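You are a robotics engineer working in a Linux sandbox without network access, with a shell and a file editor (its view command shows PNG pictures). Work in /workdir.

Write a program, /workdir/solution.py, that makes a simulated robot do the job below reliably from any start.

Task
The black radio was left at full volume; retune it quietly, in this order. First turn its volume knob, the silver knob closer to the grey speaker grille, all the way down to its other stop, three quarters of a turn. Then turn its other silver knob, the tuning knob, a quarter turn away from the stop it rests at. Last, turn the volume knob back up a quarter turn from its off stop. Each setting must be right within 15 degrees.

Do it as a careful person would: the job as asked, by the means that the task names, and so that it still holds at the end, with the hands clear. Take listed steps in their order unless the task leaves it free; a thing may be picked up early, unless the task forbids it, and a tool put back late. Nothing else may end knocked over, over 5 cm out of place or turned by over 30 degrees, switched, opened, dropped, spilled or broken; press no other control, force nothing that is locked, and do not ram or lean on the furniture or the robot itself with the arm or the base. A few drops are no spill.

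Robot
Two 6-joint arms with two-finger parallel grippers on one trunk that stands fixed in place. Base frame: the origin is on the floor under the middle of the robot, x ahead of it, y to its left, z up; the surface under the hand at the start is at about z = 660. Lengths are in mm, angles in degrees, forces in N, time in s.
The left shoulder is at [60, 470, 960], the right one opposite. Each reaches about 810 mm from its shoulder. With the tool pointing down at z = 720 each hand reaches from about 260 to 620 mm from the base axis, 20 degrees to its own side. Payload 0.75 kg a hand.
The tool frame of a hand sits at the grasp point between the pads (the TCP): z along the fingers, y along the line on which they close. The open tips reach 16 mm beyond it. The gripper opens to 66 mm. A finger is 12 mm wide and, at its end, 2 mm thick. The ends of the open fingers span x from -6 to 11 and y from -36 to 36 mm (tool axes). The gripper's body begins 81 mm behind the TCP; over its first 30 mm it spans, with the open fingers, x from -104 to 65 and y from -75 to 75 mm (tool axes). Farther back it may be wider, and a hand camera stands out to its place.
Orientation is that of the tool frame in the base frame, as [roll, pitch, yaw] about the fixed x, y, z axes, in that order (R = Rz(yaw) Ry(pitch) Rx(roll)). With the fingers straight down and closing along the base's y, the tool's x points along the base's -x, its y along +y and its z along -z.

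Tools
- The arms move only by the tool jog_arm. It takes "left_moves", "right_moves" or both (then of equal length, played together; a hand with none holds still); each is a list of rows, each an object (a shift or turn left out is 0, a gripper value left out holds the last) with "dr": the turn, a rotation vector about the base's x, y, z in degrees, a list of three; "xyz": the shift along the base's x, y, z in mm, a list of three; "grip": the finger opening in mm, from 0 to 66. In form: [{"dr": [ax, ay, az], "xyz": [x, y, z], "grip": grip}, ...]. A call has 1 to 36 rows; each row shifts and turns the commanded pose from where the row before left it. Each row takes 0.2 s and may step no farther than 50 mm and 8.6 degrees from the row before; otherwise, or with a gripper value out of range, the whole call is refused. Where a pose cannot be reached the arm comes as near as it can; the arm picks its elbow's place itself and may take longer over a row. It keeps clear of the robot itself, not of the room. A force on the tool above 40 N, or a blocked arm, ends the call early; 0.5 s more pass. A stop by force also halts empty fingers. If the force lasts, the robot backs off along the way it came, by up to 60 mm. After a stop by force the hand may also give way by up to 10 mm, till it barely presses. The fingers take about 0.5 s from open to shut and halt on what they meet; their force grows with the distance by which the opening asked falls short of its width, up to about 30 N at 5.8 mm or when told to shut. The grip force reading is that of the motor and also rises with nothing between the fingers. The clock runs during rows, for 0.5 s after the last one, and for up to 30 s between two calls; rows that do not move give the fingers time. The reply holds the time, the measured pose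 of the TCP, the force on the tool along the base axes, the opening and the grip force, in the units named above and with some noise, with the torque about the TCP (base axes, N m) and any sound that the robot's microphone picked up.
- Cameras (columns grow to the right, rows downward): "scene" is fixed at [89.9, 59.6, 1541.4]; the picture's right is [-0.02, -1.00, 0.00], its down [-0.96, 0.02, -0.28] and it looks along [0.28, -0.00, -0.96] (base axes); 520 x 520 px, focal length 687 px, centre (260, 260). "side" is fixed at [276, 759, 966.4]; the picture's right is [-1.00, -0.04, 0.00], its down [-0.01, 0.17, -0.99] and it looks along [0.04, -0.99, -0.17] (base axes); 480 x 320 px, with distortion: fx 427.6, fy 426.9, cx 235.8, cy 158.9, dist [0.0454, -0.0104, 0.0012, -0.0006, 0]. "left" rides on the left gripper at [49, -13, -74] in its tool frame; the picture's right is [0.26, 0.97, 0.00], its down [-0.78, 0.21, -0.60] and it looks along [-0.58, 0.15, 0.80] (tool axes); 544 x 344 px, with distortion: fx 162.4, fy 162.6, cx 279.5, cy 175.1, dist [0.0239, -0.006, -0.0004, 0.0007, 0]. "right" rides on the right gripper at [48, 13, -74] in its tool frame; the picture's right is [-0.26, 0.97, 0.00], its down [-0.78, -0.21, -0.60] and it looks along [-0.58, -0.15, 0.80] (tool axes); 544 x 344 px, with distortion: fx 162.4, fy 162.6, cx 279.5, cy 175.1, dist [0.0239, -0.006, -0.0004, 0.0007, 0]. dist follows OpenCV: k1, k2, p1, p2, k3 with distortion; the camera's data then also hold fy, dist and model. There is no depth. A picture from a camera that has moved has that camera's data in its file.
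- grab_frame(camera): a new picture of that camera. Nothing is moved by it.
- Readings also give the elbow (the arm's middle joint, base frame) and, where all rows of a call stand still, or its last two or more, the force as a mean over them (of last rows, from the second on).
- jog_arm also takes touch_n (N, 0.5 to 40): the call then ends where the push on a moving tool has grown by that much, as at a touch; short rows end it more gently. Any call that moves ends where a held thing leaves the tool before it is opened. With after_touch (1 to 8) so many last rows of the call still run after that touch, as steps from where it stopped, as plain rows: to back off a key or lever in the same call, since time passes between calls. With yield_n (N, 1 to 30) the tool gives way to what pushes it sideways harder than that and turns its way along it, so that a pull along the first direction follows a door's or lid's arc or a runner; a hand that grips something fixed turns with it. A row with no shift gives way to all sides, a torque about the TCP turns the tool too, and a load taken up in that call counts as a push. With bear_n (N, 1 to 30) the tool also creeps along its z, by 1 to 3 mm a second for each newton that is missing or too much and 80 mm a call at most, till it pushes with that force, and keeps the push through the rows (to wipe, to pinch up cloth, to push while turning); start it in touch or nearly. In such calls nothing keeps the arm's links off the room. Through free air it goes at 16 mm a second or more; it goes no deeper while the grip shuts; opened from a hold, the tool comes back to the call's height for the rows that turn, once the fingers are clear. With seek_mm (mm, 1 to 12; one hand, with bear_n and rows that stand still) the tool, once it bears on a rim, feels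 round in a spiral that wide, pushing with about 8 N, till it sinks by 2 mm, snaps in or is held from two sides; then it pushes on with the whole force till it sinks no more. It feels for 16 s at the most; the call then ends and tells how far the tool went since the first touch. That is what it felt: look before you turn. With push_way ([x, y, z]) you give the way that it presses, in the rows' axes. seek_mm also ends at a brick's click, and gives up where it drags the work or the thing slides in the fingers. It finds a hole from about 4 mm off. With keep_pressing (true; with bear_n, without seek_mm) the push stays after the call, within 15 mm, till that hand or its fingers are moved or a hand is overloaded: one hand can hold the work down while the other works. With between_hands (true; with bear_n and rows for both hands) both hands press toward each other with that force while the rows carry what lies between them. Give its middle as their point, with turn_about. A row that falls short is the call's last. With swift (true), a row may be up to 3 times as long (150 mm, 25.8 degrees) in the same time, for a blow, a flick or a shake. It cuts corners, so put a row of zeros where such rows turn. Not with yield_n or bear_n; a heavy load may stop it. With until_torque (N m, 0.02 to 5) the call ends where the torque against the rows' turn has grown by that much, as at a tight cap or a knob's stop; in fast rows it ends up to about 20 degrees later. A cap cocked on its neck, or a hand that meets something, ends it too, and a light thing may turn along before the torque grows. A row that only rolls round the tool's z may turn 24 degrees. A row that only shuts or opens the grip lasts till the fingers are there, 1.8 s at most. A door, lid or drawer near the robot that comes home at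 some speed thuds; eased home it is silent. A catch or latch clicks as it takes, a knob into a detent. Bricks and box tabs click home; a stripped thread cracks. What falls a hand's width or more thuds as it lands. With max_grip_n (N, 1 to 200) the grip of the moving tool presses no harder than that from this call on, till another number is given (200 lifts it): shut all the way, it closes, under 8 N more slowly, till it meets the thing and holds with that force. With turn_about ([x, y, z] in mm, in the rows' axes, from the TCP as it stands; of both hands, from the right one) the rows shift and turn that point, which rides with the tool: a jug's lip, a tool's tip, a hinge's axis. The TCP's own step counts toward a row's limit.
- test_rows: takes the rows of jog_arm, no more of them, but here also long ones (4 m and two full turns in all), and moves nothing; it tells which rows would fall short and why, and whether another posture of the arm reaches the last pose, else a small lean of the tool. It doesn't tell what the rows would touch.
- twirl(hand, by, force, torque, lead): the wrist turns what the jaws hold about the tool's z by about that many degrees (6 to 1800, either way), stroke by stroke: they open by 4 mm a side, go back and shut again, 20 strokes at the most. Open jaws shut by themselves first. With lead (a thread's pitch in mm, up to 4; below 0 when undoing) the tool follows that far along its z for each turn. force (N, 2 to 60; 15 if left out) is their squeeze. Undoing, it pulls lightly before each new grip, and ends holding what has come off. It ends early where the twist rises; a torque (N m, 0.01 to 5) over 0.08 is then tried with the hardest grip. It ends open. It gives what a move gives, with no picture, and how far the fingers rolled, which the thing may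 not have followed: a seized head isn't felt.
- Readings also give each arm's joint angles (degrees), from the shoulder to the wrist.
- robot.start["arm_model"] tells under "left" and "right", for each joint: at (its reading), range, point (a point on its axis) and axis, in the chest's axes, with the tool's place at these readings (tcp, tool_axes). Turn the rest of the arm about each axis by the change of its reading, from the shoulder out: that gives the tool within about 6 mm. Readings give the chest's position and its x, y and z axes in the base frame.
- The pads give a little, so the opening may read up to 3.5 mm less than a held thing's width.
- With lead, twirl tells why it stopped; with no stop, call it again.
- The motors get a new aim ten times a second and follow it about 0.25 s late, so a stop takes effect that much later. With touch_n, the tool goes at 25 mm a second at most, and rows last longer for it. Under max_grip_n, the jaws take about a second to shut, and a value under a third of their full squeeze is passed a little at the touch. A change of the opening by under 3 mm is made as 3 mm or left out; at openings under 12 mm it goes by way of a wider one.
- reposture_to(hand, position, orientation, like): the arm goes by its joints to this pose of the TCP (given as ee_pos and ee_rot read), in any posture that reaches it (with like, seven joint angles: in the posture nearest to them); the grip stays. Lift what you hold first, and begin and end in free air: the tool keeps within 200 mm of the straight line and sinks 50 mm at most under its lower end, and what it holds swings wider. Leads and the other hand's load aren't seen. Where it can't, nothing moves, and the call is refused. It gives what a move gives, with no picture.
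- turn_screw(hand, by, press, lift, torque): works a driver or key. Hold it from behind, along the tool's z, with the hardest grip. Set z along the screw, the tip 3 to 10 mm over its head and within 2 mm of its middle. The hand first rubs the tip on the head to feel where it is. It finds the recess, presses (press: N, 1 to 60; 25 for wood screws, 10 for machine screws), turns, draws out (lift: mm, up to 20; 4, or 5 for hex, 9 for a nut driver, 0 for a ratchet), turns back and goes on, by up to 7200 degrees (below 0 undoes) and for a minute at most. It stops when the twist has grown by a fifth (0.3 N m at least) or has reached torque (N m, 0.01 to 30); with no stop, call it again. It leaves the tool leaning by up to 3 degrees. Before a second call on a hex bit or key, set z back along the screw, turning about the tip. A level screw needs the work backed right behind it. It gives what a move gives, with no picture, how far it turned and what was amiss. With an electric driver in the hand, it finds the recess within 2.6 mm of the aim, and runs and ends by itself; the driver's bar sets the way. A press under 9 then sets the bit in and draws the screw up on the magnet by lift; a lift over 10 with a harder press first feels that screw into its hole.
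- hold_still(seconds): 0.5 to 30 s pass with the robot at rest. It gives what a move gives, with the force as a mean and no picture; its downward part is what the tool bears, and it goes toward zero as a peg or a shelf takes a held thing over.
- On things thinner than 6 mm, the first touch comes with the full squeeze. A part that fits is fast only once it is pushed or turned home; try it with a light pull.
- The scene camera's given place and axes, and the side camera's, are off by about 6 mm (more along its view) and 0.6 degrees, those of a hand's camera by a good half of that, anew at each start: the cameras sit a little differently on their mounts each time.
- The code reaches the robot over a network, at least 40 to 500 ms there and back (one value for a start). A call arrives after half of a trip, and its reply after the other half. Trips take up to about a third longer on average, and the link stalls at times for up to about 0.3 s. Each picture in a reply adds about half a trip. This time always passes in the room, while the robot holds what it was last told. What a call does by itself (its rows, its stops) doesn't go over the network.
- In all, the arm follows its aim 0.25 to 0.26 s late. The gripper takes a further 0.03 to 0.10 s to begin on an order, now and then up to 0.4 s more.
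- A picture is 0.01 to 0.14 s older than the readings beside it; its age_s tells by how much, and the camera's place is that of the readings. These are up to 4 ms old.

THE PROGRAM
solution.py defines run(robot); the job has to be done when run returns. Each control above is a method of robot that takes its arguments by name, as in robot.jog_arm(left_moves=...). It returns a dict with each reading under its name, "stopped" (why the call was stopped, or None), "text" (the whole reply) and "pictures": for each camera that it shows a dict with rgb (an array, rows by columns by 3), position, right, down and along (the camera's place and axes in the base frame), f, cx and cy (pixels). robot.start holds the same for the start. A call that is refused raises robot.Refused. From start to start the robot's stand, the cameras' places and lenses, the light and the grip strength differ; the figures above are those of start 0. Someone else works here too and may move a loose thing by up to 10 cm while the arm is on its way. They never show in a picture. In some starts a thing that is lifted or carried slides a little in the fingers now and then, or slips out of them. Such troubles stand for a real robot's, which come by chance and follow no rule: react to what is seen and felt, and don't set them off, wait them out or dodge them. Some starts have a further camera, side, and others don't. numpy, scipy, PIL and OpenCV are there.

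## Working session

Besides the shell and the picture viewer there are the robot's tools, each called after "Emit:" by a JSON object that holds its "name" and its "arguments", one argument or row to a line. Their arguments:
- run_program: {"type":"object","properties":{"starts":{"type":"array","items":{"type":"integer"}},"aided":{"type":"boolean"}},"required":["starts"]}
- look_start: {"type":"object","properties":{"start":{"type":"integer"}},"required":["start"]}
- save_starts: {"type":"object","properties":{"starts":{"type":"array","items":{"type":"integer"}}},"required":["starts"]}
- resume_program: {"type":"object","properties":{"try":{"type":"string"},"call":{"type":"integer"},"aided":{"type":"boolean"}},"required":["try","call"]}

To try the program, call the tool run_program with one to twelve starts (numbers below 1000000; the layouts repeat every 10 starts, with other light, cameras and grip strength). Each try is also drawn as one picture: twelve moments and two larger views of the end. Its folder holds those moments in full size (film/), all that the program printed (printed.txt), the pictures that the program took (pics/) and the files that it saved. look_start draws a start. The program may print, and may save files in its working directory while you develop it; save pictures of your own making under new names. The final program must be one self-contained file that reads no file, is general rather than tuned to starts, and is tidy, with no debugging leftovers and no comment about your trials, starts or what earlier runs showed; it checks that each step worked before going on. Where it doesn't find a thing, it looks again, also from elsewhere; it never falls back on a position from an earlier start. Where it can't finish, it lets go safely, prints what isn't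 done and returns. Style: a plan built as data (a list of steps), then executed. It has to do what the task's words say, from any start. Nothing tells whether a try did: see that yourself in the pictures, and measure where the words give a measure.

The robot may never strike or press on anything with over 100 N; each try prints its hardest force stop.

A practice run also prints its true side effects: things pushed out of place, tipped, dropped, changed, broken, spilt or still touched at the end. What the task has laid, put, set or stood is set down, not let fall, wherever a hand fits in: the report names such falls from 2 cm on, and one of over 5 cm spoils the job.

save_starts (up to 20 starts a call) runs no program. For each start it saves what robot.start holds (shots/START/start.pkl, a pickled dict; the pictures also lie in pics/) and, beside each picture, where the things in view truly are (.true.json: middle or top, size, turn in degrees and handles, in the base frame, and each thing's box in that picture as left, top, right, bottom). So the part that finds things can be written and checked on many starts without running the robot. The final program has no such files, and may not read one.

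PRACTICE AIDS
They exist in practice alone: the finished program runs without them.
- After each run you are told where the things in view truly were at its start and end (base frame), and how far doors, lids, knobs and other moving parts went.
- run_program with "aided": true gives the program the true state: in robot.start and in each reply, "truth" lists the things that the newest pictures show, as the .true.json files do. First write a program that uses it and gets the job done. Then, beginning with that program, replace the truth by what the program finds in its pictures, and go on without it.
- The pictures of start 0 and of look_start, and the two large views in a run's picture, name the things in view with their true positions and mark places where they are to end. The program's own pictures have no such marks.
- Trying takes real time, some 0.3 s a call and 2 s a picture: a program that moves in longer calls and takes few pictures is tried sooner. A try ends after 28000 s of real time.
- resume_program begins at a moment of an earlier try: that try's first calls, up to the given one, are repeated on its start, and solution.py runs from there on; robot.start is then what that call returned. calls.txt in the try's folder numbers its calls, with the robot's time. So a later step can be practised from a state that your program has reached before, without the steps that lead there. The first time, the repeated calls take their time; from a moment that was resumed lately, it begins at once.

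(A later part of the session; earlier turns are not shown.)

View /workdir/dev/t.png

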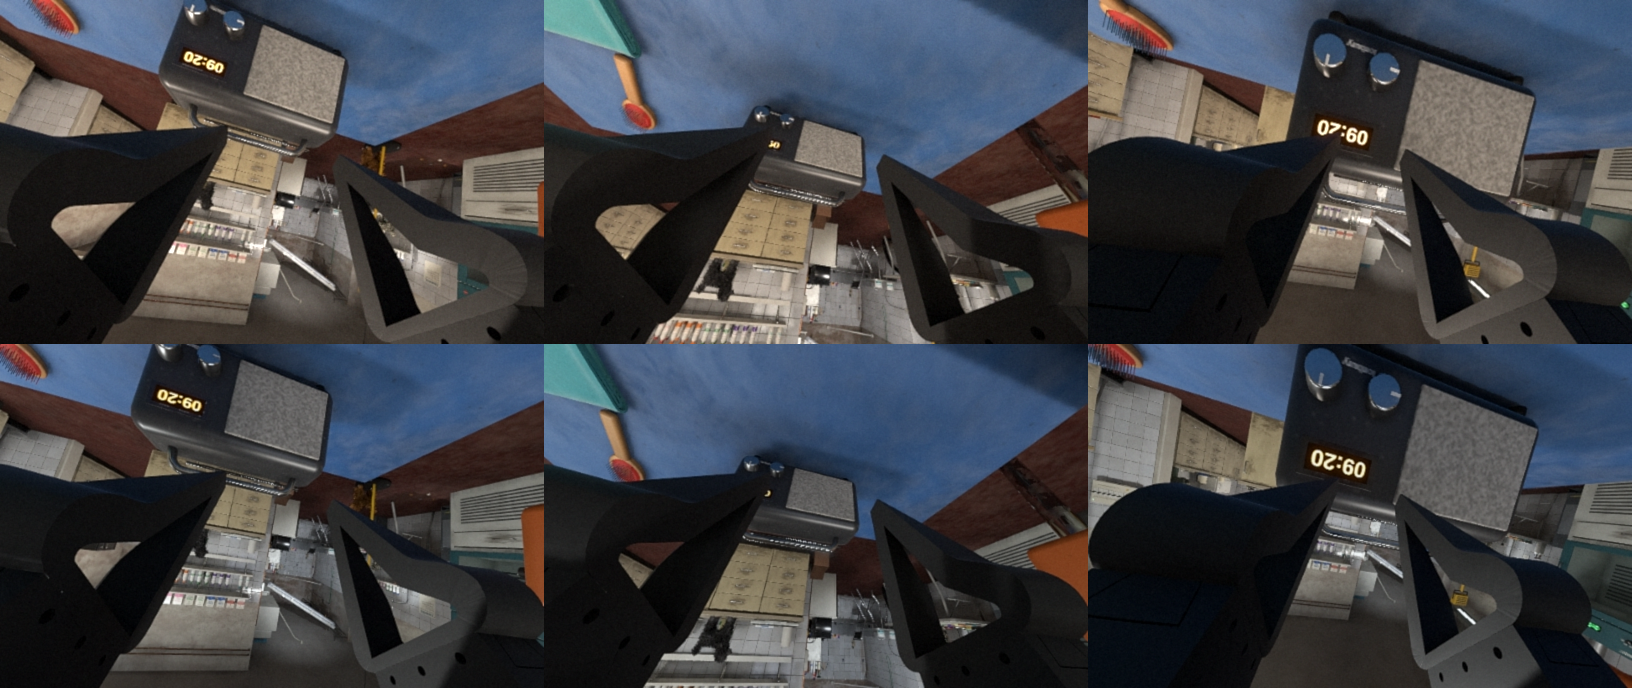

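Emit:
{"name": "run_program", "arguments": {
  "starts": [20050,31051,42052,53053,64054,75055,86056,97057,108058,219059,555548,999991],
  "aided": false
}}

```text
start 20050: the program ran to its end; ended at 237 s after 183 calls; force stops 0; side effects: none; picture: runs/014_start20050/film.png
truly, at the start (base frame, mm): radio volume knob middle [461.0, 48.0, 716.0], turned to 270.0 degrees (shut 0.0, open 270.0); radio tuning knob middle [461.0, 1.0, 716.0], turned to 0.0 degrees (shut 0.0, open 270.0); radio middle [512.0, 100.0, 756.0], turned -90.0 degrees; lift table top middle [450.0, 0.0, 638.0], slid to -0.0 (shut 0.0, open 300.0); dog towel middle [312.0, -322.0, 671.0], its own corners [[172.0, -220.0, 663.0], [170.0, -229.0, 669.0], [166.0, -235.0, 675.0], [185.0, -220.0, 680.0]], 26% lying open; pin brush middle [566.0, -295.0, 678.0], turned -20.0 degrees
truly, at the end (base frame, mm): radio volume knob middle [457.0, 49.0, 716.0], turned to 89.8 degrees (shut 0.0, open 270.0); radio tuning knob middle [457.0, 2.0, 716.0], turned to 90.1 degrees (shut 0.0, open 270.0); radio middle [509.0, 100.0, 756.0], turned -90.0 degrees; dog towel middle [312.0, -322.0, 671.0], its own corners [[172.0, -220.0, 663.0], [170.0, -229.0, 669.0], [166.0, -235.0, 675.0], [185.0, -220.0, 680.0]], 26% lying open; lift table top middle [450.0, 0.0, 638.0], slid to -0.0 (shut 0.0, open 300.0); pin brush middle [566.0, -295.0, 678.0], turned -20.0 degrees
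truly, parts that move: radio volume knob turns from 0 (shut) to 270 (open) degrees: 270 at the start, -0 to 270 on the way, 89.8 at the end; radio tuning knob turns from 0 (shut) to 270 (open) degrees: 0 at the start, 0 to 90.3 on the way, 90.1 at the end; lift table top slides from 0 (shut) to 300 (open) mm: -0 at the start, -0 to -0 on the way, -0 at the end
Done: the radio is retuned and its volume is a quarter turn up.

start 31051: the program ran to its end; ended at 236 s after 182 calls; force stops 0; side effects: none; picture: runs/014_start31051/film.png
truly, at the start (base frame, mm): radio volume knob middle [511.0, 98.0, 716.0], turned to 270.0 degrees (shut 0.0, open 270.0); radio tuning knob middle [511.0, 51.0, 716.0], turned to 0.0 degrees (shut 0.0, open 270.0); radio middle [562.0, 150.0, 756.0], turned -90.0 degrees; dog towel middle [362.0, -272.0, 671.0], its own corners [[222.0, -171.0, 663.0], [220.0, -179.0, 669.0], [216.0, -185.0, 675.0], [235.0, -170.0, 680.0]], 26% lying open; lift table top middle [500.0, 50.0, 638.0], slid to -0.0 (shut 0.0, open 300.0)
truly, at the end (base frame, mm): radio volume knob middle [508.0, 98.0, 716.0], turned to 90.5 degrees (shut 0.0, open 270.0); radio tuning knob middle [508.0, 52.0, 716.0], turned to 90.2 degrees (shut 0.0, open 270.0); radio middle [560.0, 150.0, 756.0], turned -90.0 degrees; dog towel middle [362.0, -272.0, 671.0], its own corners [[222.0, -171.0, 663.0], [220.0, -179.0, 669.0], [216.0, -185.0, 675.0], [235.0, -170.0, 680.0]], 26% lying open; lift table top middle [500.0, 50.0, 638.0], slid to -0.0 (shut 0.0, open 300.0); pin brush middle [616.0, -245.0, 678.0], turned -20.0 degrees
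truly, parts that move: radio volume knob turns from 0 (shut) to 270 (open) degrees: 270 at the start, -0 to 270 on the way, 90.5 at the end; radio tuning knob turns from 0 (shut) to 270 (open) degrees: 0 at the start, 0 to 90.4 on the way, 90.2 at the end; lift table top slides from 0 (shut) to 300 (open) mm: -0 at the start, -0 to -0 on the way, -0 at the end
Done: the radio is retuned and its volume is a quarter turn up.

start 42052: the program ran to its end; ended at 252 s after 186 calls; force stops 0; side effects: none; picture: runs/014_start42052/film.png
truly, at the start (base frame, mm): radio volume knob middle [511.0, 48.0, 716.0], turned to 270.0 degrees (shut 0.0, open 270.0); radio tuning knob middle [511.0, 1.0, 716.0], turned to 0.0 degrees (shut 0.0, open 270.0); dog towel middle [362.0, -322.0, 671.0], its own corners [[222.0, -221.0, 663.0], [220.0, -229.0, 669.0], [216.0, -235.0, 675.0], [235.0, -220.0, 680.0]], 26% lying open; pin brush middle [616.0, -295.0, 678.0], turned -20.0 degrees; radio middle [562.0, 100.0, 756.0], turned -90.0 degrees; lift table top middle [500.0, 0.0, 638.0], slid to -0.0 (shut 0.0, open 300.0)
truly, at the end (base frame, mm): radio volume knob middle [508.0, 48.0, 716.0], turned to 90.2 degrees (shut 0.0, open 270.0); radio tuning knob middle [508.0, 2.0, 716.0], turned to 89.9 degrees (shut 0.0, open 270.0); dog towel middle [362.0, -322.0, 671.0], its own corners [[222.0, -221.0, 663.0], [220.0, -229.0, 669.0], [216.0, -235.0, 675.0], [235.0, -220.0, 680.0]], 26% lying open; radio middle [559.0, 100.0, 756.0], turned -90.0 degrees; lift table top middle [500.0, 0.0, 638.0], slid to -0.0 (shut 0.0, open 300.0); pin brush middle [616.0, -295.0, 678.0], turned -20.0 degrees
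truly, parts that move: radio volume knob turns from 0 (shut) to 270 (open) degrees: 270 at the start, -0 to 270 on the way, 90.2 at the end; radio tuning knob turns from 0 (shut) to 270 (open) degrees: 0 at the start, 0 to 89.9 on the way, 89.9 at the end; lift table top slides from 0 (shut) to 300 (open) mm: -0 at the start, -0 to -0 on the way, -0 at the end
Done: the radio is retuned and its volume is a quarter turn up.

start 53053: the program ran to its end; ended at 242 s after 192 calls; force stops 0; side effects: none; picture: runs/014_start53053/film.png
truly, at the start (base frame, mm): radio volume knob middle [461.0, 48.0, 716.0], turned to 270.0 degrees (shut 0.0, open 270.0); radio tuning knob middle [461.0, 1.0, 716.0], turned to 0.0 degrees (shut 0.0, open 270.0); radio middle [512.0, 100.0, 756.0], turned -90.0 degrees; pin brush middle [566.0, -295.0, 678.0], turned -20.0 degrees; dog towel middle [312.0, -322.0, 671.0], its own corners [[172.0, -221.0, 663.0], [170.0, -229.0, 669.0], [166.0, -235.0, 675.0], [185.0, -220.0, 680.0]], 26% lying open; lift table top middle [450.0, 0.0, 638.0], slid to -0.0 (shut 0.0, open 300.0)
truly, at the end (base frame, mm): radio volume knob middle [459.0, 47.0, 716.0], turned to 90.5 degrees (shut 0.0, open 270.0); radio tuning knob middle [459.0, 1.0, 716.0], turned to 90.2 degrees (shut 0.0, open 270.0); radio middle [510.0, 99.0, 756.0], turned -90.0 degrees; dog towel middle [312.0, -322.0, 671.0], its own corners [[172.0, -221.0, 663.0], [170.0, -229.0, 669.0], [166.0, -235.0, 675.0], [185.0, -220.0, 680.0]], 26% lying open; lift table top middle [450.0, 0.0, 638.0], slid to -0.0 (shut 0.0, open 300.0); pin brush middle [566.0, -295.0, 678.0], turned -20.0 degrees
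truly, parts that move: radio volume knob turns from 0 (shut) to 270 (open) degrees: 270 at the start, -0 to 270 on the way, 90.5 at the end; radio tuning knob turns from 0 (shut) to 270 (open) degrees: 0 at the start, 0 to 90.5 on the way, 90.2 at the end; lift table top slides from 0 (shut) to 300 (open) mm: -0 at the start, -0 to -0 on the way, -0 at the end
Done: the radio is retuned and its volume is a quarter turn up.

start 64054: the program ran to its end; ended at 220 s after 161 calls; force stops 0; side effects: none; picture: runs/014_start64054/film.png
truly, at the start (base frame, mm): radio volume knob middle [511.0, 98.0, 716.0], turned to 270.0 degrees (shut 0.0, open 270.0); radio tuning knob middle [511.0, 51.0, 716.0], turned to 0.0 degrees (shut 0.0, open 270.0); radio middle [562.0, 150.0, 756.0], turned -90.0 degrees; dog towel middle [362.0, -272.0, 671.0], its own corners [[222.0, -170.0, 663.0], [220.0, -179.0, 669.0], [216.0, -185.0, 675.0], [235.0, -170.0, 680.0]], 26% lying open; lift table top middle [500.0, 50.0, 638.0], slid to -0.0 (shut 0.0, open 300.0)
truly, at the end (base frame, mm): radio volume knob middle [509.0, 98.0, 716.0], turned to 90.5 degrees (shut 0.0, open 270.0); radio tuning knob middle [508.0, 52.0, 716.0], turned to 90.1 degrees (shut 0.0, open 270.0); radio middle [560.0, 150.0, 756.0], turned -90.0 degrees; dog towel middle [362.0, -272.0, 671.0], its own corners [[222.0, -170.0, 663.0], [220.0, -179.0, 669.0], [216.0, -185.0, 675.0], [235.0, -170.0, 680.0]], 26% lying open; lift table top middle [500.0, 50.0, 638.0], slid to -0.0 (shut 0.0, open 300.0); pin brush middle [616.0, -245.0, 678.0], turned -20.0 degrees
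truly, parts that move: radio volume knob turns from 0 (shut) to 270 (open) degrees: 270 at the start, -0 to 270 on the way, 90.5 at the end; radio tuning knob turns from 0 (shut) to 270 (open) degrees: 0 at the start, 0 to 90.3 on the way, 90.1 at the end; lift table top slides from 0 (shut) to 300 (open) mm: -0 at the start, -0 to -0 on the way, -0 at the end
Done: the radio is retuned and its volume is a quarter turn up.

start 75055: the program ran to its end; ended at 255 s after 184 calls; force stops 0; side effects: none; picture: runs/014_start75055/film.png
truly, at the start (base frame, mm): radio volume knob middle [511.0, 48.0, 716.0], turned to 270.0 degrees (shut 0.0, open 270.0); radio tuning knob middle [511.0, 1.0, 716.0], turned to 0.0 degrees (shut 0.0, open 270.0); radio middle [562.0, 100.0, 756.0], turned -90.0 degrees; dog towel middle [362.0, -322.0, 671.0], its own corners [[222.0, -221.0, 663.0], [220.0, -229.0, 669.0], [216.0, -235.0, 675.0], [235.0, -220.0, 680.0]], 26% lying open; lift table top middle [500.0, 0.0, 638.0], slid to -0.0 (shut 0.0, open 300.0); pin brush middle [616.0, -295.0, 678.0], turned -20.0 degrees
truly, at the end (base frame, mm): radio volume knob middle [508.0, 48.0, 716.0], turned to 89.9 degrees (shut 0.0, open 270.0); radio tuning knob middle [508.0, 1.0, 716.0], turned to 89.8 degrees (shut 0.0, open 270.0); dog towel middle [362.0, -322.0, 671.0], its own corners [[222.0, -221.0, 663.0], [220.0, -229.0, 669.0], [216.0, -235.0, 675.0], [235.0, -220.0, 680.0]], 26% lying open; radio middle [559.0, 100.0, 756.0], turned -90.0 degrees; lift table top middle [500.0, 0.0, 638.0], slid to -0.0 (shut 0.0, open 300.0); pin brush middle [616.0, -295.0, 678.0], turned -20.0 degrees
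truly, parts that move: radio volume knob turns from 0 (shut) to 270 (open) degrees: 270 at the start, -0 to 270 on the way, 89.9 at the end; radio tuning knob turns from 0 (shut) to 270 (open) degrees: 0 at the start, 0 to 89.8 on the way, 89.8 at the end; lift table top slides from 0 (shut) to 300 (open) mm: -0 at the start, -0 to -0 on the way, -0 at the end
Done: the radio is retuned and its volume is a quarter turn up.

start 86056: the program ran to its end; ended at 252 s after 182 calls; force stops 0; side effects: none; picture: runs/014_start86056/film.png
truly, at the start (base frame, mm): radio volume knob middle [461.0, 48.0, 716.0], turned to 270.0 degrees (shut 0.0, open 270.0); radio tuning knob middle [461.0, 1.0, 716.0], turned to 0.0 degrees (shut 0.0, open 270.0); radio middle [512.0, 100.0, 756.0], turned -90.0 degrees; lift table top middle [450.0, 0.0, 638.0], slid to -0.0 (shut 0.0, open 300.0); dog towel middle [312.0, -322.0, 671.0], its own corners [[172.0, -220.0, 663.0], [170.0, -229.0, 669.0], [166.0, -235.0, 675.0], [185.0, -220.0, 680.0]], 26% lying open; pin brush middle [566.0, -295.0, 678.0], turned -20.0 degrees
truly, at the end (base frame, mm): radio volume knob middle [457.0, 49.0, 716.0], turned to 90.5 degrees (shut 0.0, open 270.0); radio tuning knob middle [456.0, 3.0, 716.0], turned to 90.1 degrees (shut 0.0, open 270.0); radio middle [509.0, 101.0, 756.0], turned -91.0 degrees; dog towel middle [312.0, -322.0, 671.0], its own corners [[172.0, -220.0, 663.0], [170.0, -229.0, 669.0], [166.0, -235.0, 675.0], [185.0, -220.0, 680.0]], 26% lying open; lift table top middle [450.0, 0.0, 638.0], slid to -0.0 (shut 0.0, open 300.0); pin brush middle [566.0, -295.0, 678.0], turned -20.0 degrees
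truly, parts that move: radio volume knob turns from 0 (shut) to 270 (open) degrees: 270 at the start, -0 to 270 on the way, 90.5 at the end; radio tuning knob turns from 0 (shut) to 270 (open) degrees: 0 at the start, 0 to 90.4 on the way, 90.1 at the end; lift table top slides from 0 (shut) to 300 (open) mm: -0 at the start, -0 to -0 on the way, -0 at the end
Done: the radio is retuned and its volume is a quarter turn up.

start 97057: the program ran to its end; ended at 249 s after 187 calls; force stops 0; side effects: none; picture: runs/014_start97057/film.png
truly, at the start (base frame, mm): radio volume knob middle [511.0, 98.0, 716.0], turned to 270.0 degrees (shut 0.0, open 270.0); radio tuning knob middle [511.0, 51.0, 716.0], turned to 0.0 degrees (shut 0.0, open 270.0); radio middle [562.0, 150.0, 756.0], turned -90.0 degrees; dog towel middle [362.0, -272.0, 671.0], its own corners [[222.0, -170.0, 663.0], [220.0, -179.0, 669.0], [216.0, -185.0, 675.0], [235.0, -170.0, 680.0]], 26% lying open; lift table top middle [500.0, 50.0, 638.0], slid to -0.0 (shut 0.0, open 300.0)
truly, at the end (base frame, mm): radio volume knob middle [508.0, 99.0, 716.0], turned to 90.6 degrees (shut 0.0, open 270.0); radio tuning knob middle [508.0, 52.0, 716.0], turned to 90.1 degrees (shut 0.0, open 270.0); radio middle [560.0, 151.0, 756.0], turned -91.0 degrees; dog towel middle [362.0, -272.0, 671.0], its own corners [[222.0, -170.0, 663.0], [220.0, -179.0, 669.0], [216.0, -185.0, 675.0], [235.0, -170.0, 680.0]], 26% lying open; lift table top middle [500.0, 50.0, 638.0], slid to -0.0 (shut 0.0, open 300.0); pin brush middle [616.0, -245.0, 678.0], turned -20.0 degrees
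truly, parts that move: radio volume knob turns from 0 (shut) to 270 (open) degrees: 270 at the start, -0 to 270 on the way, 90.6 at the end; radio tuning knob turns from 0 (shut) to 270 (open) degrees: 0 at the start, 0 to 90.3 on the way, 90.1 at the end; lift table top slides from 0 (shut) to 300 (open) mm: -0 at the start, -0 to -0 on the way, -0 at the end
Done: the radio is retuned and its volume is a quarter turn up.

start 108058: the program ran to its end; ended at 222 s after 162 calls; force stops 0; side effects: none; picture: runs/014_start108058/film.png
truly, at the start (base frame, mm): radio volume knob middle [511.0, 48.0, 716.0], turned to 270.0 degrees (shut 0.0, open 270.0); radio tuning knob middle [511.0, 1.0, 716.0], turned to 0.0 degrees (shut 0.0, open 270.0); radio middle [562.0, 100.0, 756.0], turned -90.0 degrees; dog towel middle [362.0, -322.0, 671.0], its own corners [[222.0, -221.0, 663.0], [220.0, -229.0, 669.0], [216.0, -235.0, 675.0], [235.0, -220.0, 680.0]], 26% lying open; lift table top middle [500.0, 0.0, 638.0], slid to -0.0 (shut 0.0, open 300.0); pin brush middle [616.0, -295.0, 678.0], turned -20.0 degrees
truly, at the end (base frame, mm): radio volume knob middle [508.0, 48.0, 716.0], turned to 90.5 degrees (shut 0.0, open 270.0); radio tuning knob middle [508.0, 1.0, 716.0], turned to 90.2 degrees (shut 0.0, open 270.0); dog towel middle [362.0, -322.0, 671.0], its own corners [[222.0, -221.0, 663.0], [220.0, -229.0, 669.0], [216.0, -235.0, 675.0], [235.0, -220.0, 680.0]], 26% lying open; radio middle [560.0, 100.0, 756.0], turned -90.0 degrees; lift table top middle [500.0, 0.0, 638.0], slid to -0.0 (shut 0.0, open 300.0); pin brush middle [616.0, -295.0, 678.0], turned -20.0 degrees
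truly, parts that move: radio volume knob turns from 0 (shut) to 270 (open) degrees: 270 at the start, -0 to 270 on the way, 90.5 at the end; radio tuning knob turns from 0 (shut) to 270 (open) degrees: 0 at the start, 0 to 90.5 on the way, 90.2 at the end; lift table top slides from 0 (shut) to 300 (open) mm: -0 at the start, -0 to -0 on the way, -0 at the end
Done: the radio is retuned and its volume is a quarter turn up.

start 219059: the program ran to its end; ended at 246 s after 178 calls; force stops 0; side effects: none; picture: runs/014_start219059/film.png
truly, at the start (base frame, mm): radio volume knob middle [461.0, 48.0, 716.0], turned to 270.0 degrees (shut 0.0, open 270.0); radio tuning knob middle [461.0, 1.0, 716.0], turned to 0.0 degrees (shut 0.0, open 270.0); radio middle [512.0, 100.0, 756.0], turned -90.0 degrees; pin brush middle [566.0, -295.0, 678.0], turned -20.0 degrees; dog towel middle [312.0, -322.0, 671.0], its own corners [[172.0, -221.0, 663.0], [170.0, -229.0, 669.0], [166.0, -235.0, 675.0], [185.0, -220.0, 680.0]], 26% lying open; lift table top middle [450.0, 0.0, 638.0], slid to -0.0 (shut 0.0, open 300.0)
truly, at the end (base frame, mm): radio volume knob middle [457.0, 46.0, 716.0], turned to 89.7 degrees (shut 0.0, open 270.0); radio tuning knob middle [457.0, 0.0, 716.0], turned to 90.1 degrees (shut 0.0, open 270.0); radio middle [508.0, 99.0, 756.0], turned -90.0 degrees; dog towel middle [312.0, -322.0, 671.0], its own corners [[172.0, -221.0, 663.0], [170.0, -229.0, 669.0], [166.0, -235.0, 675.0], [185.0, -220.0, 680.0]], 26% lying open; lift table top middle [450.0, 0.0, 638.0], slid to -0.0 (shut 0.0, open 300.0); pin brush middle [566.0, -295.0, 678.0], turned -20.0 degrees
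truly, parts that move: radio volume knob turns from 0 (shut) to 270 (open) degrees: 270 at the start, -0 to 270 on the way, 89.7 at the end; radio tuning knob turns from 0 (shut) to 270 (open) degrees: 0 at the start, 0 to 90.3 on the way, 90.1 at the end; lift table top slides from 0 (shut) to 300 (open) mm: -0 at the start, -0 to -0 on the way, -0 at the end
Done: the radio is retuned and its volume is a quarter turn up.

start 555548: the program ran to its end; ended at 242 s after 186 calls; force stops 0; side effects: none; picture: runs/014_start555548/film.png
truly, at the start (base frame, mm): radio volume knob middle [511.0, 48.0, 716.0], turned to 270.0 degrees (shut 0.0, open 270.0); radio tuning knob middle [511.0, 1.0, 716.0], turned to 0.0 degrees (shut 0.0, open 270.0); radio middle [562.0, 100.0, 756.0], turned -90.0 degrees; dog towel middle [362.0, -322.0, 671.0], its own corners [[222.0, -221.0, 663.0], [220.0, -229.0, 669.0], [216.0, -235.0, 675.0], [235.0, -220.0, 680.0]], 26% lying open; lift table top middle [500.0, 0.0, 638.0], slid to -0.0 (shut 0.0, open 300.0); pin brush middle [616.0, -295.0, 678.0], turned -20.0 degrees
truly, at the end (base frame, mm): radio volume knob middle [510.0, 46.0, 716.0], turned to 90.1 degrees (shut 0.0, open 270.0); radio tuning knob middle [511.0, 0.0, 716.0], turned to 89.9 degrees (shut 0.0, open 270.0); dog towel middle [362.0, -322.0, 671.0], its own corners [[222.0, -221.0, 663.0], [220.0, -229.0, 669.0], [216.0, -235.0, 675.0], [235.0, -220.0, 680.0]], 26% lying open; radio middle [561.0, 99.0, 756.0], turned -89.0 degrees; lift table top middle [500.0, 0.0, 638.0], slid to -0.0 (shut 0.0, open 300.0); pin brush middle [616.0, -295.0, 678.0], turned -20.0 degrees
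truly, parts that move: radio volume knob turns from 0 (shut) to 270 (open) degrees: 270 at the start, -0 to 270 on the way, 90.1 at the end; radio tuning knob turns from 0 (shut) to 270 (open) degrees: 0 at the start, 0 to 89.9 on the way, 89.9 at the end; lift table top slides from 0 (shut) to 300 (open) mm: -0 at the start, -0 to -0 on the way, -0 at the end
Done: the radio is retuned and its volume is a quarter turn up.

start 999991: the program ran to its end; ended at 311 s after 189 calls; force stops 0; side effects: none; picture: runs/014_start999991/film.png
truly, at the start (base frame, mm): radio volume knob middle [511.0, 98.0, 716.0], turned to 270.0 degrees (shut 0.0, open 270.0); radio tuning knob middle [511.0, 51.0, 716.0], turned to 0.0 degrees (shut 0.0, open 270.0); radio middle [562.0, 150.0, 756.0], turned -90.0 degrees; lift table top middle [500.0, 50.0, 638.0], slid to -0.0 (shut 0.0, open 300.0); dog towel middle [362.0, -272.0, 671.0], its own corners [[222.0, -170.0, 663.0], [220.0, -179.0, 669.0], [216.0, -185.0, 675.0], [235.0, -170.0, 680.0]], 26% lying open; pin brush middle [616.0, -245.0, 678.0], turned -20.0 degrees
truly, at the end (base frame, mm): radio volume knob middle [509.0, 98.0, 716.0], turned to 90.4 degrees (shut 0.0, open 270.0); radio tuning knob middle [509.0, 51.0, 716.0], turned to 90.0 degrees (shut 0.0, open 270.0); radio middle [560.0, 150.0, 756.0], turned -90.0 degrees; dog towel middle [362.0, -272.0, 671.0], its own corners [[222.0, -170.0, 663.0], [220.0, -179.0, 669.0], [216.0, -185.0, 675.0], [235.0, -170.0, 680.0]], 26% lying open; lift table top middle [500.0, 50.0, 638.0], slid to -0.0 (shut 0.0, open 300.0); pin brush middle [616.0, -245.0, 678.0], turned -20.0 degrees
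truly, parts that move: radio volume knob turns from 0 (shut) to 270 (open) degrees: 270 at the start, -0 to 270 on the way, 90.4 at the end; radio tuning knob turns from 0 (shut) to 270 (open) degrees: 0 at the start, 0 to 90.2 on the way, 90 at the end; lift table top slides from 0 (shut) to 300 (open) mm: -0 at the start, -0 to -0 on the way, -0 at the end
Done: the radio is retuned and its volume is a quarter turn up.
```

View /workdir/runs/014_start999991/film.png

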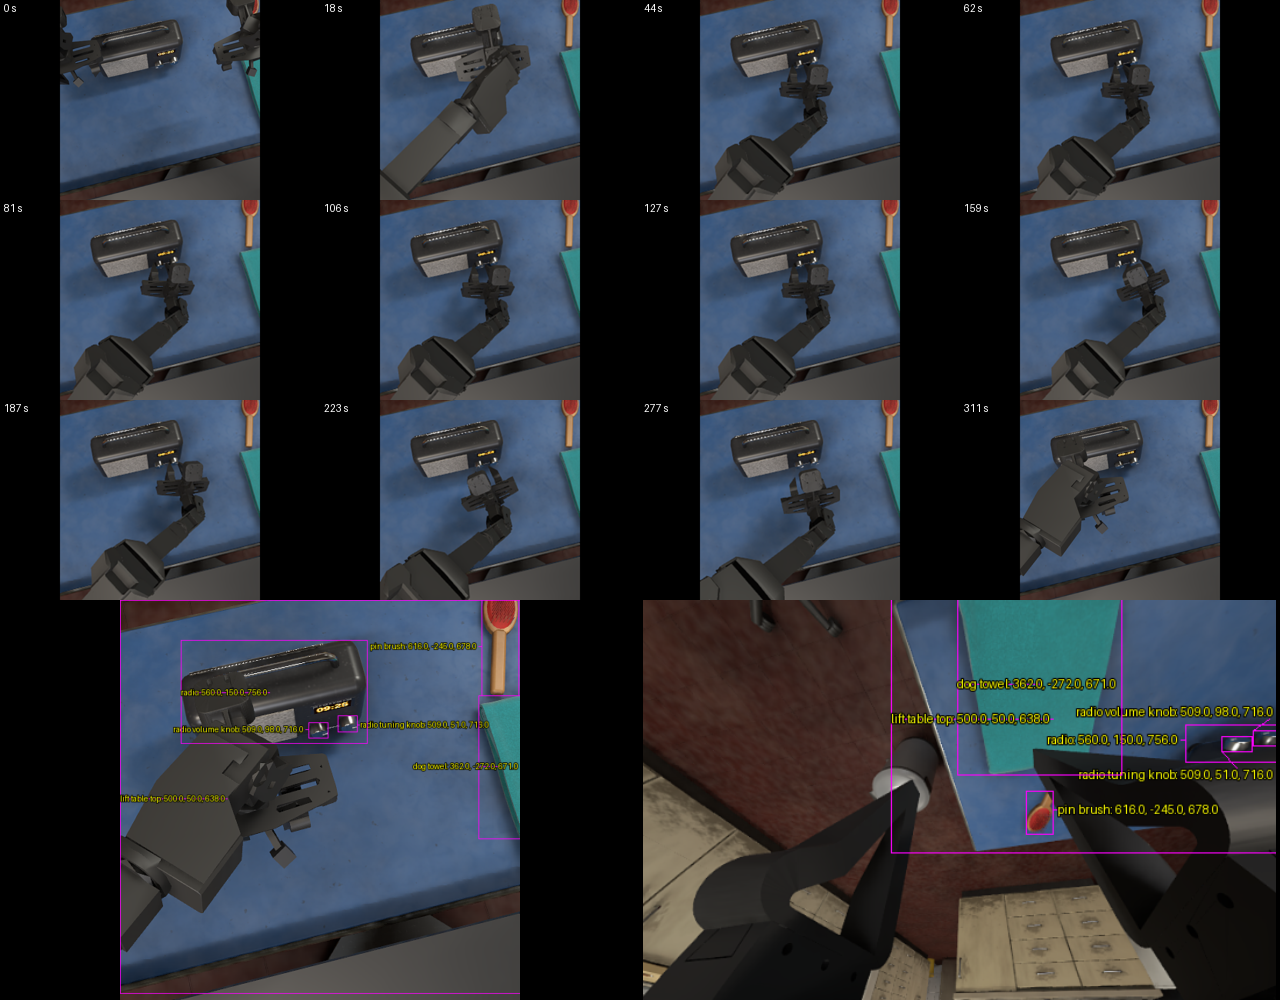

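```bash
cd /workdir && cp solution.py dev/final_2.py && cmp solution.py runs/014_start999991/solution.py && echo "same as tried" && grep -nE "open\(|pickle|truth|imwrite|import " solution.py; cat runs/014_*/printed.txt | sort | uniq -c
```

```text
same as tried
12:from collections import namedtuple
14:import cv2
15:import numpy as np
16:from scipy.spatial.transform import Rotation
     12 Done: the radio is retuned and its volume is a quarter turn up.
```

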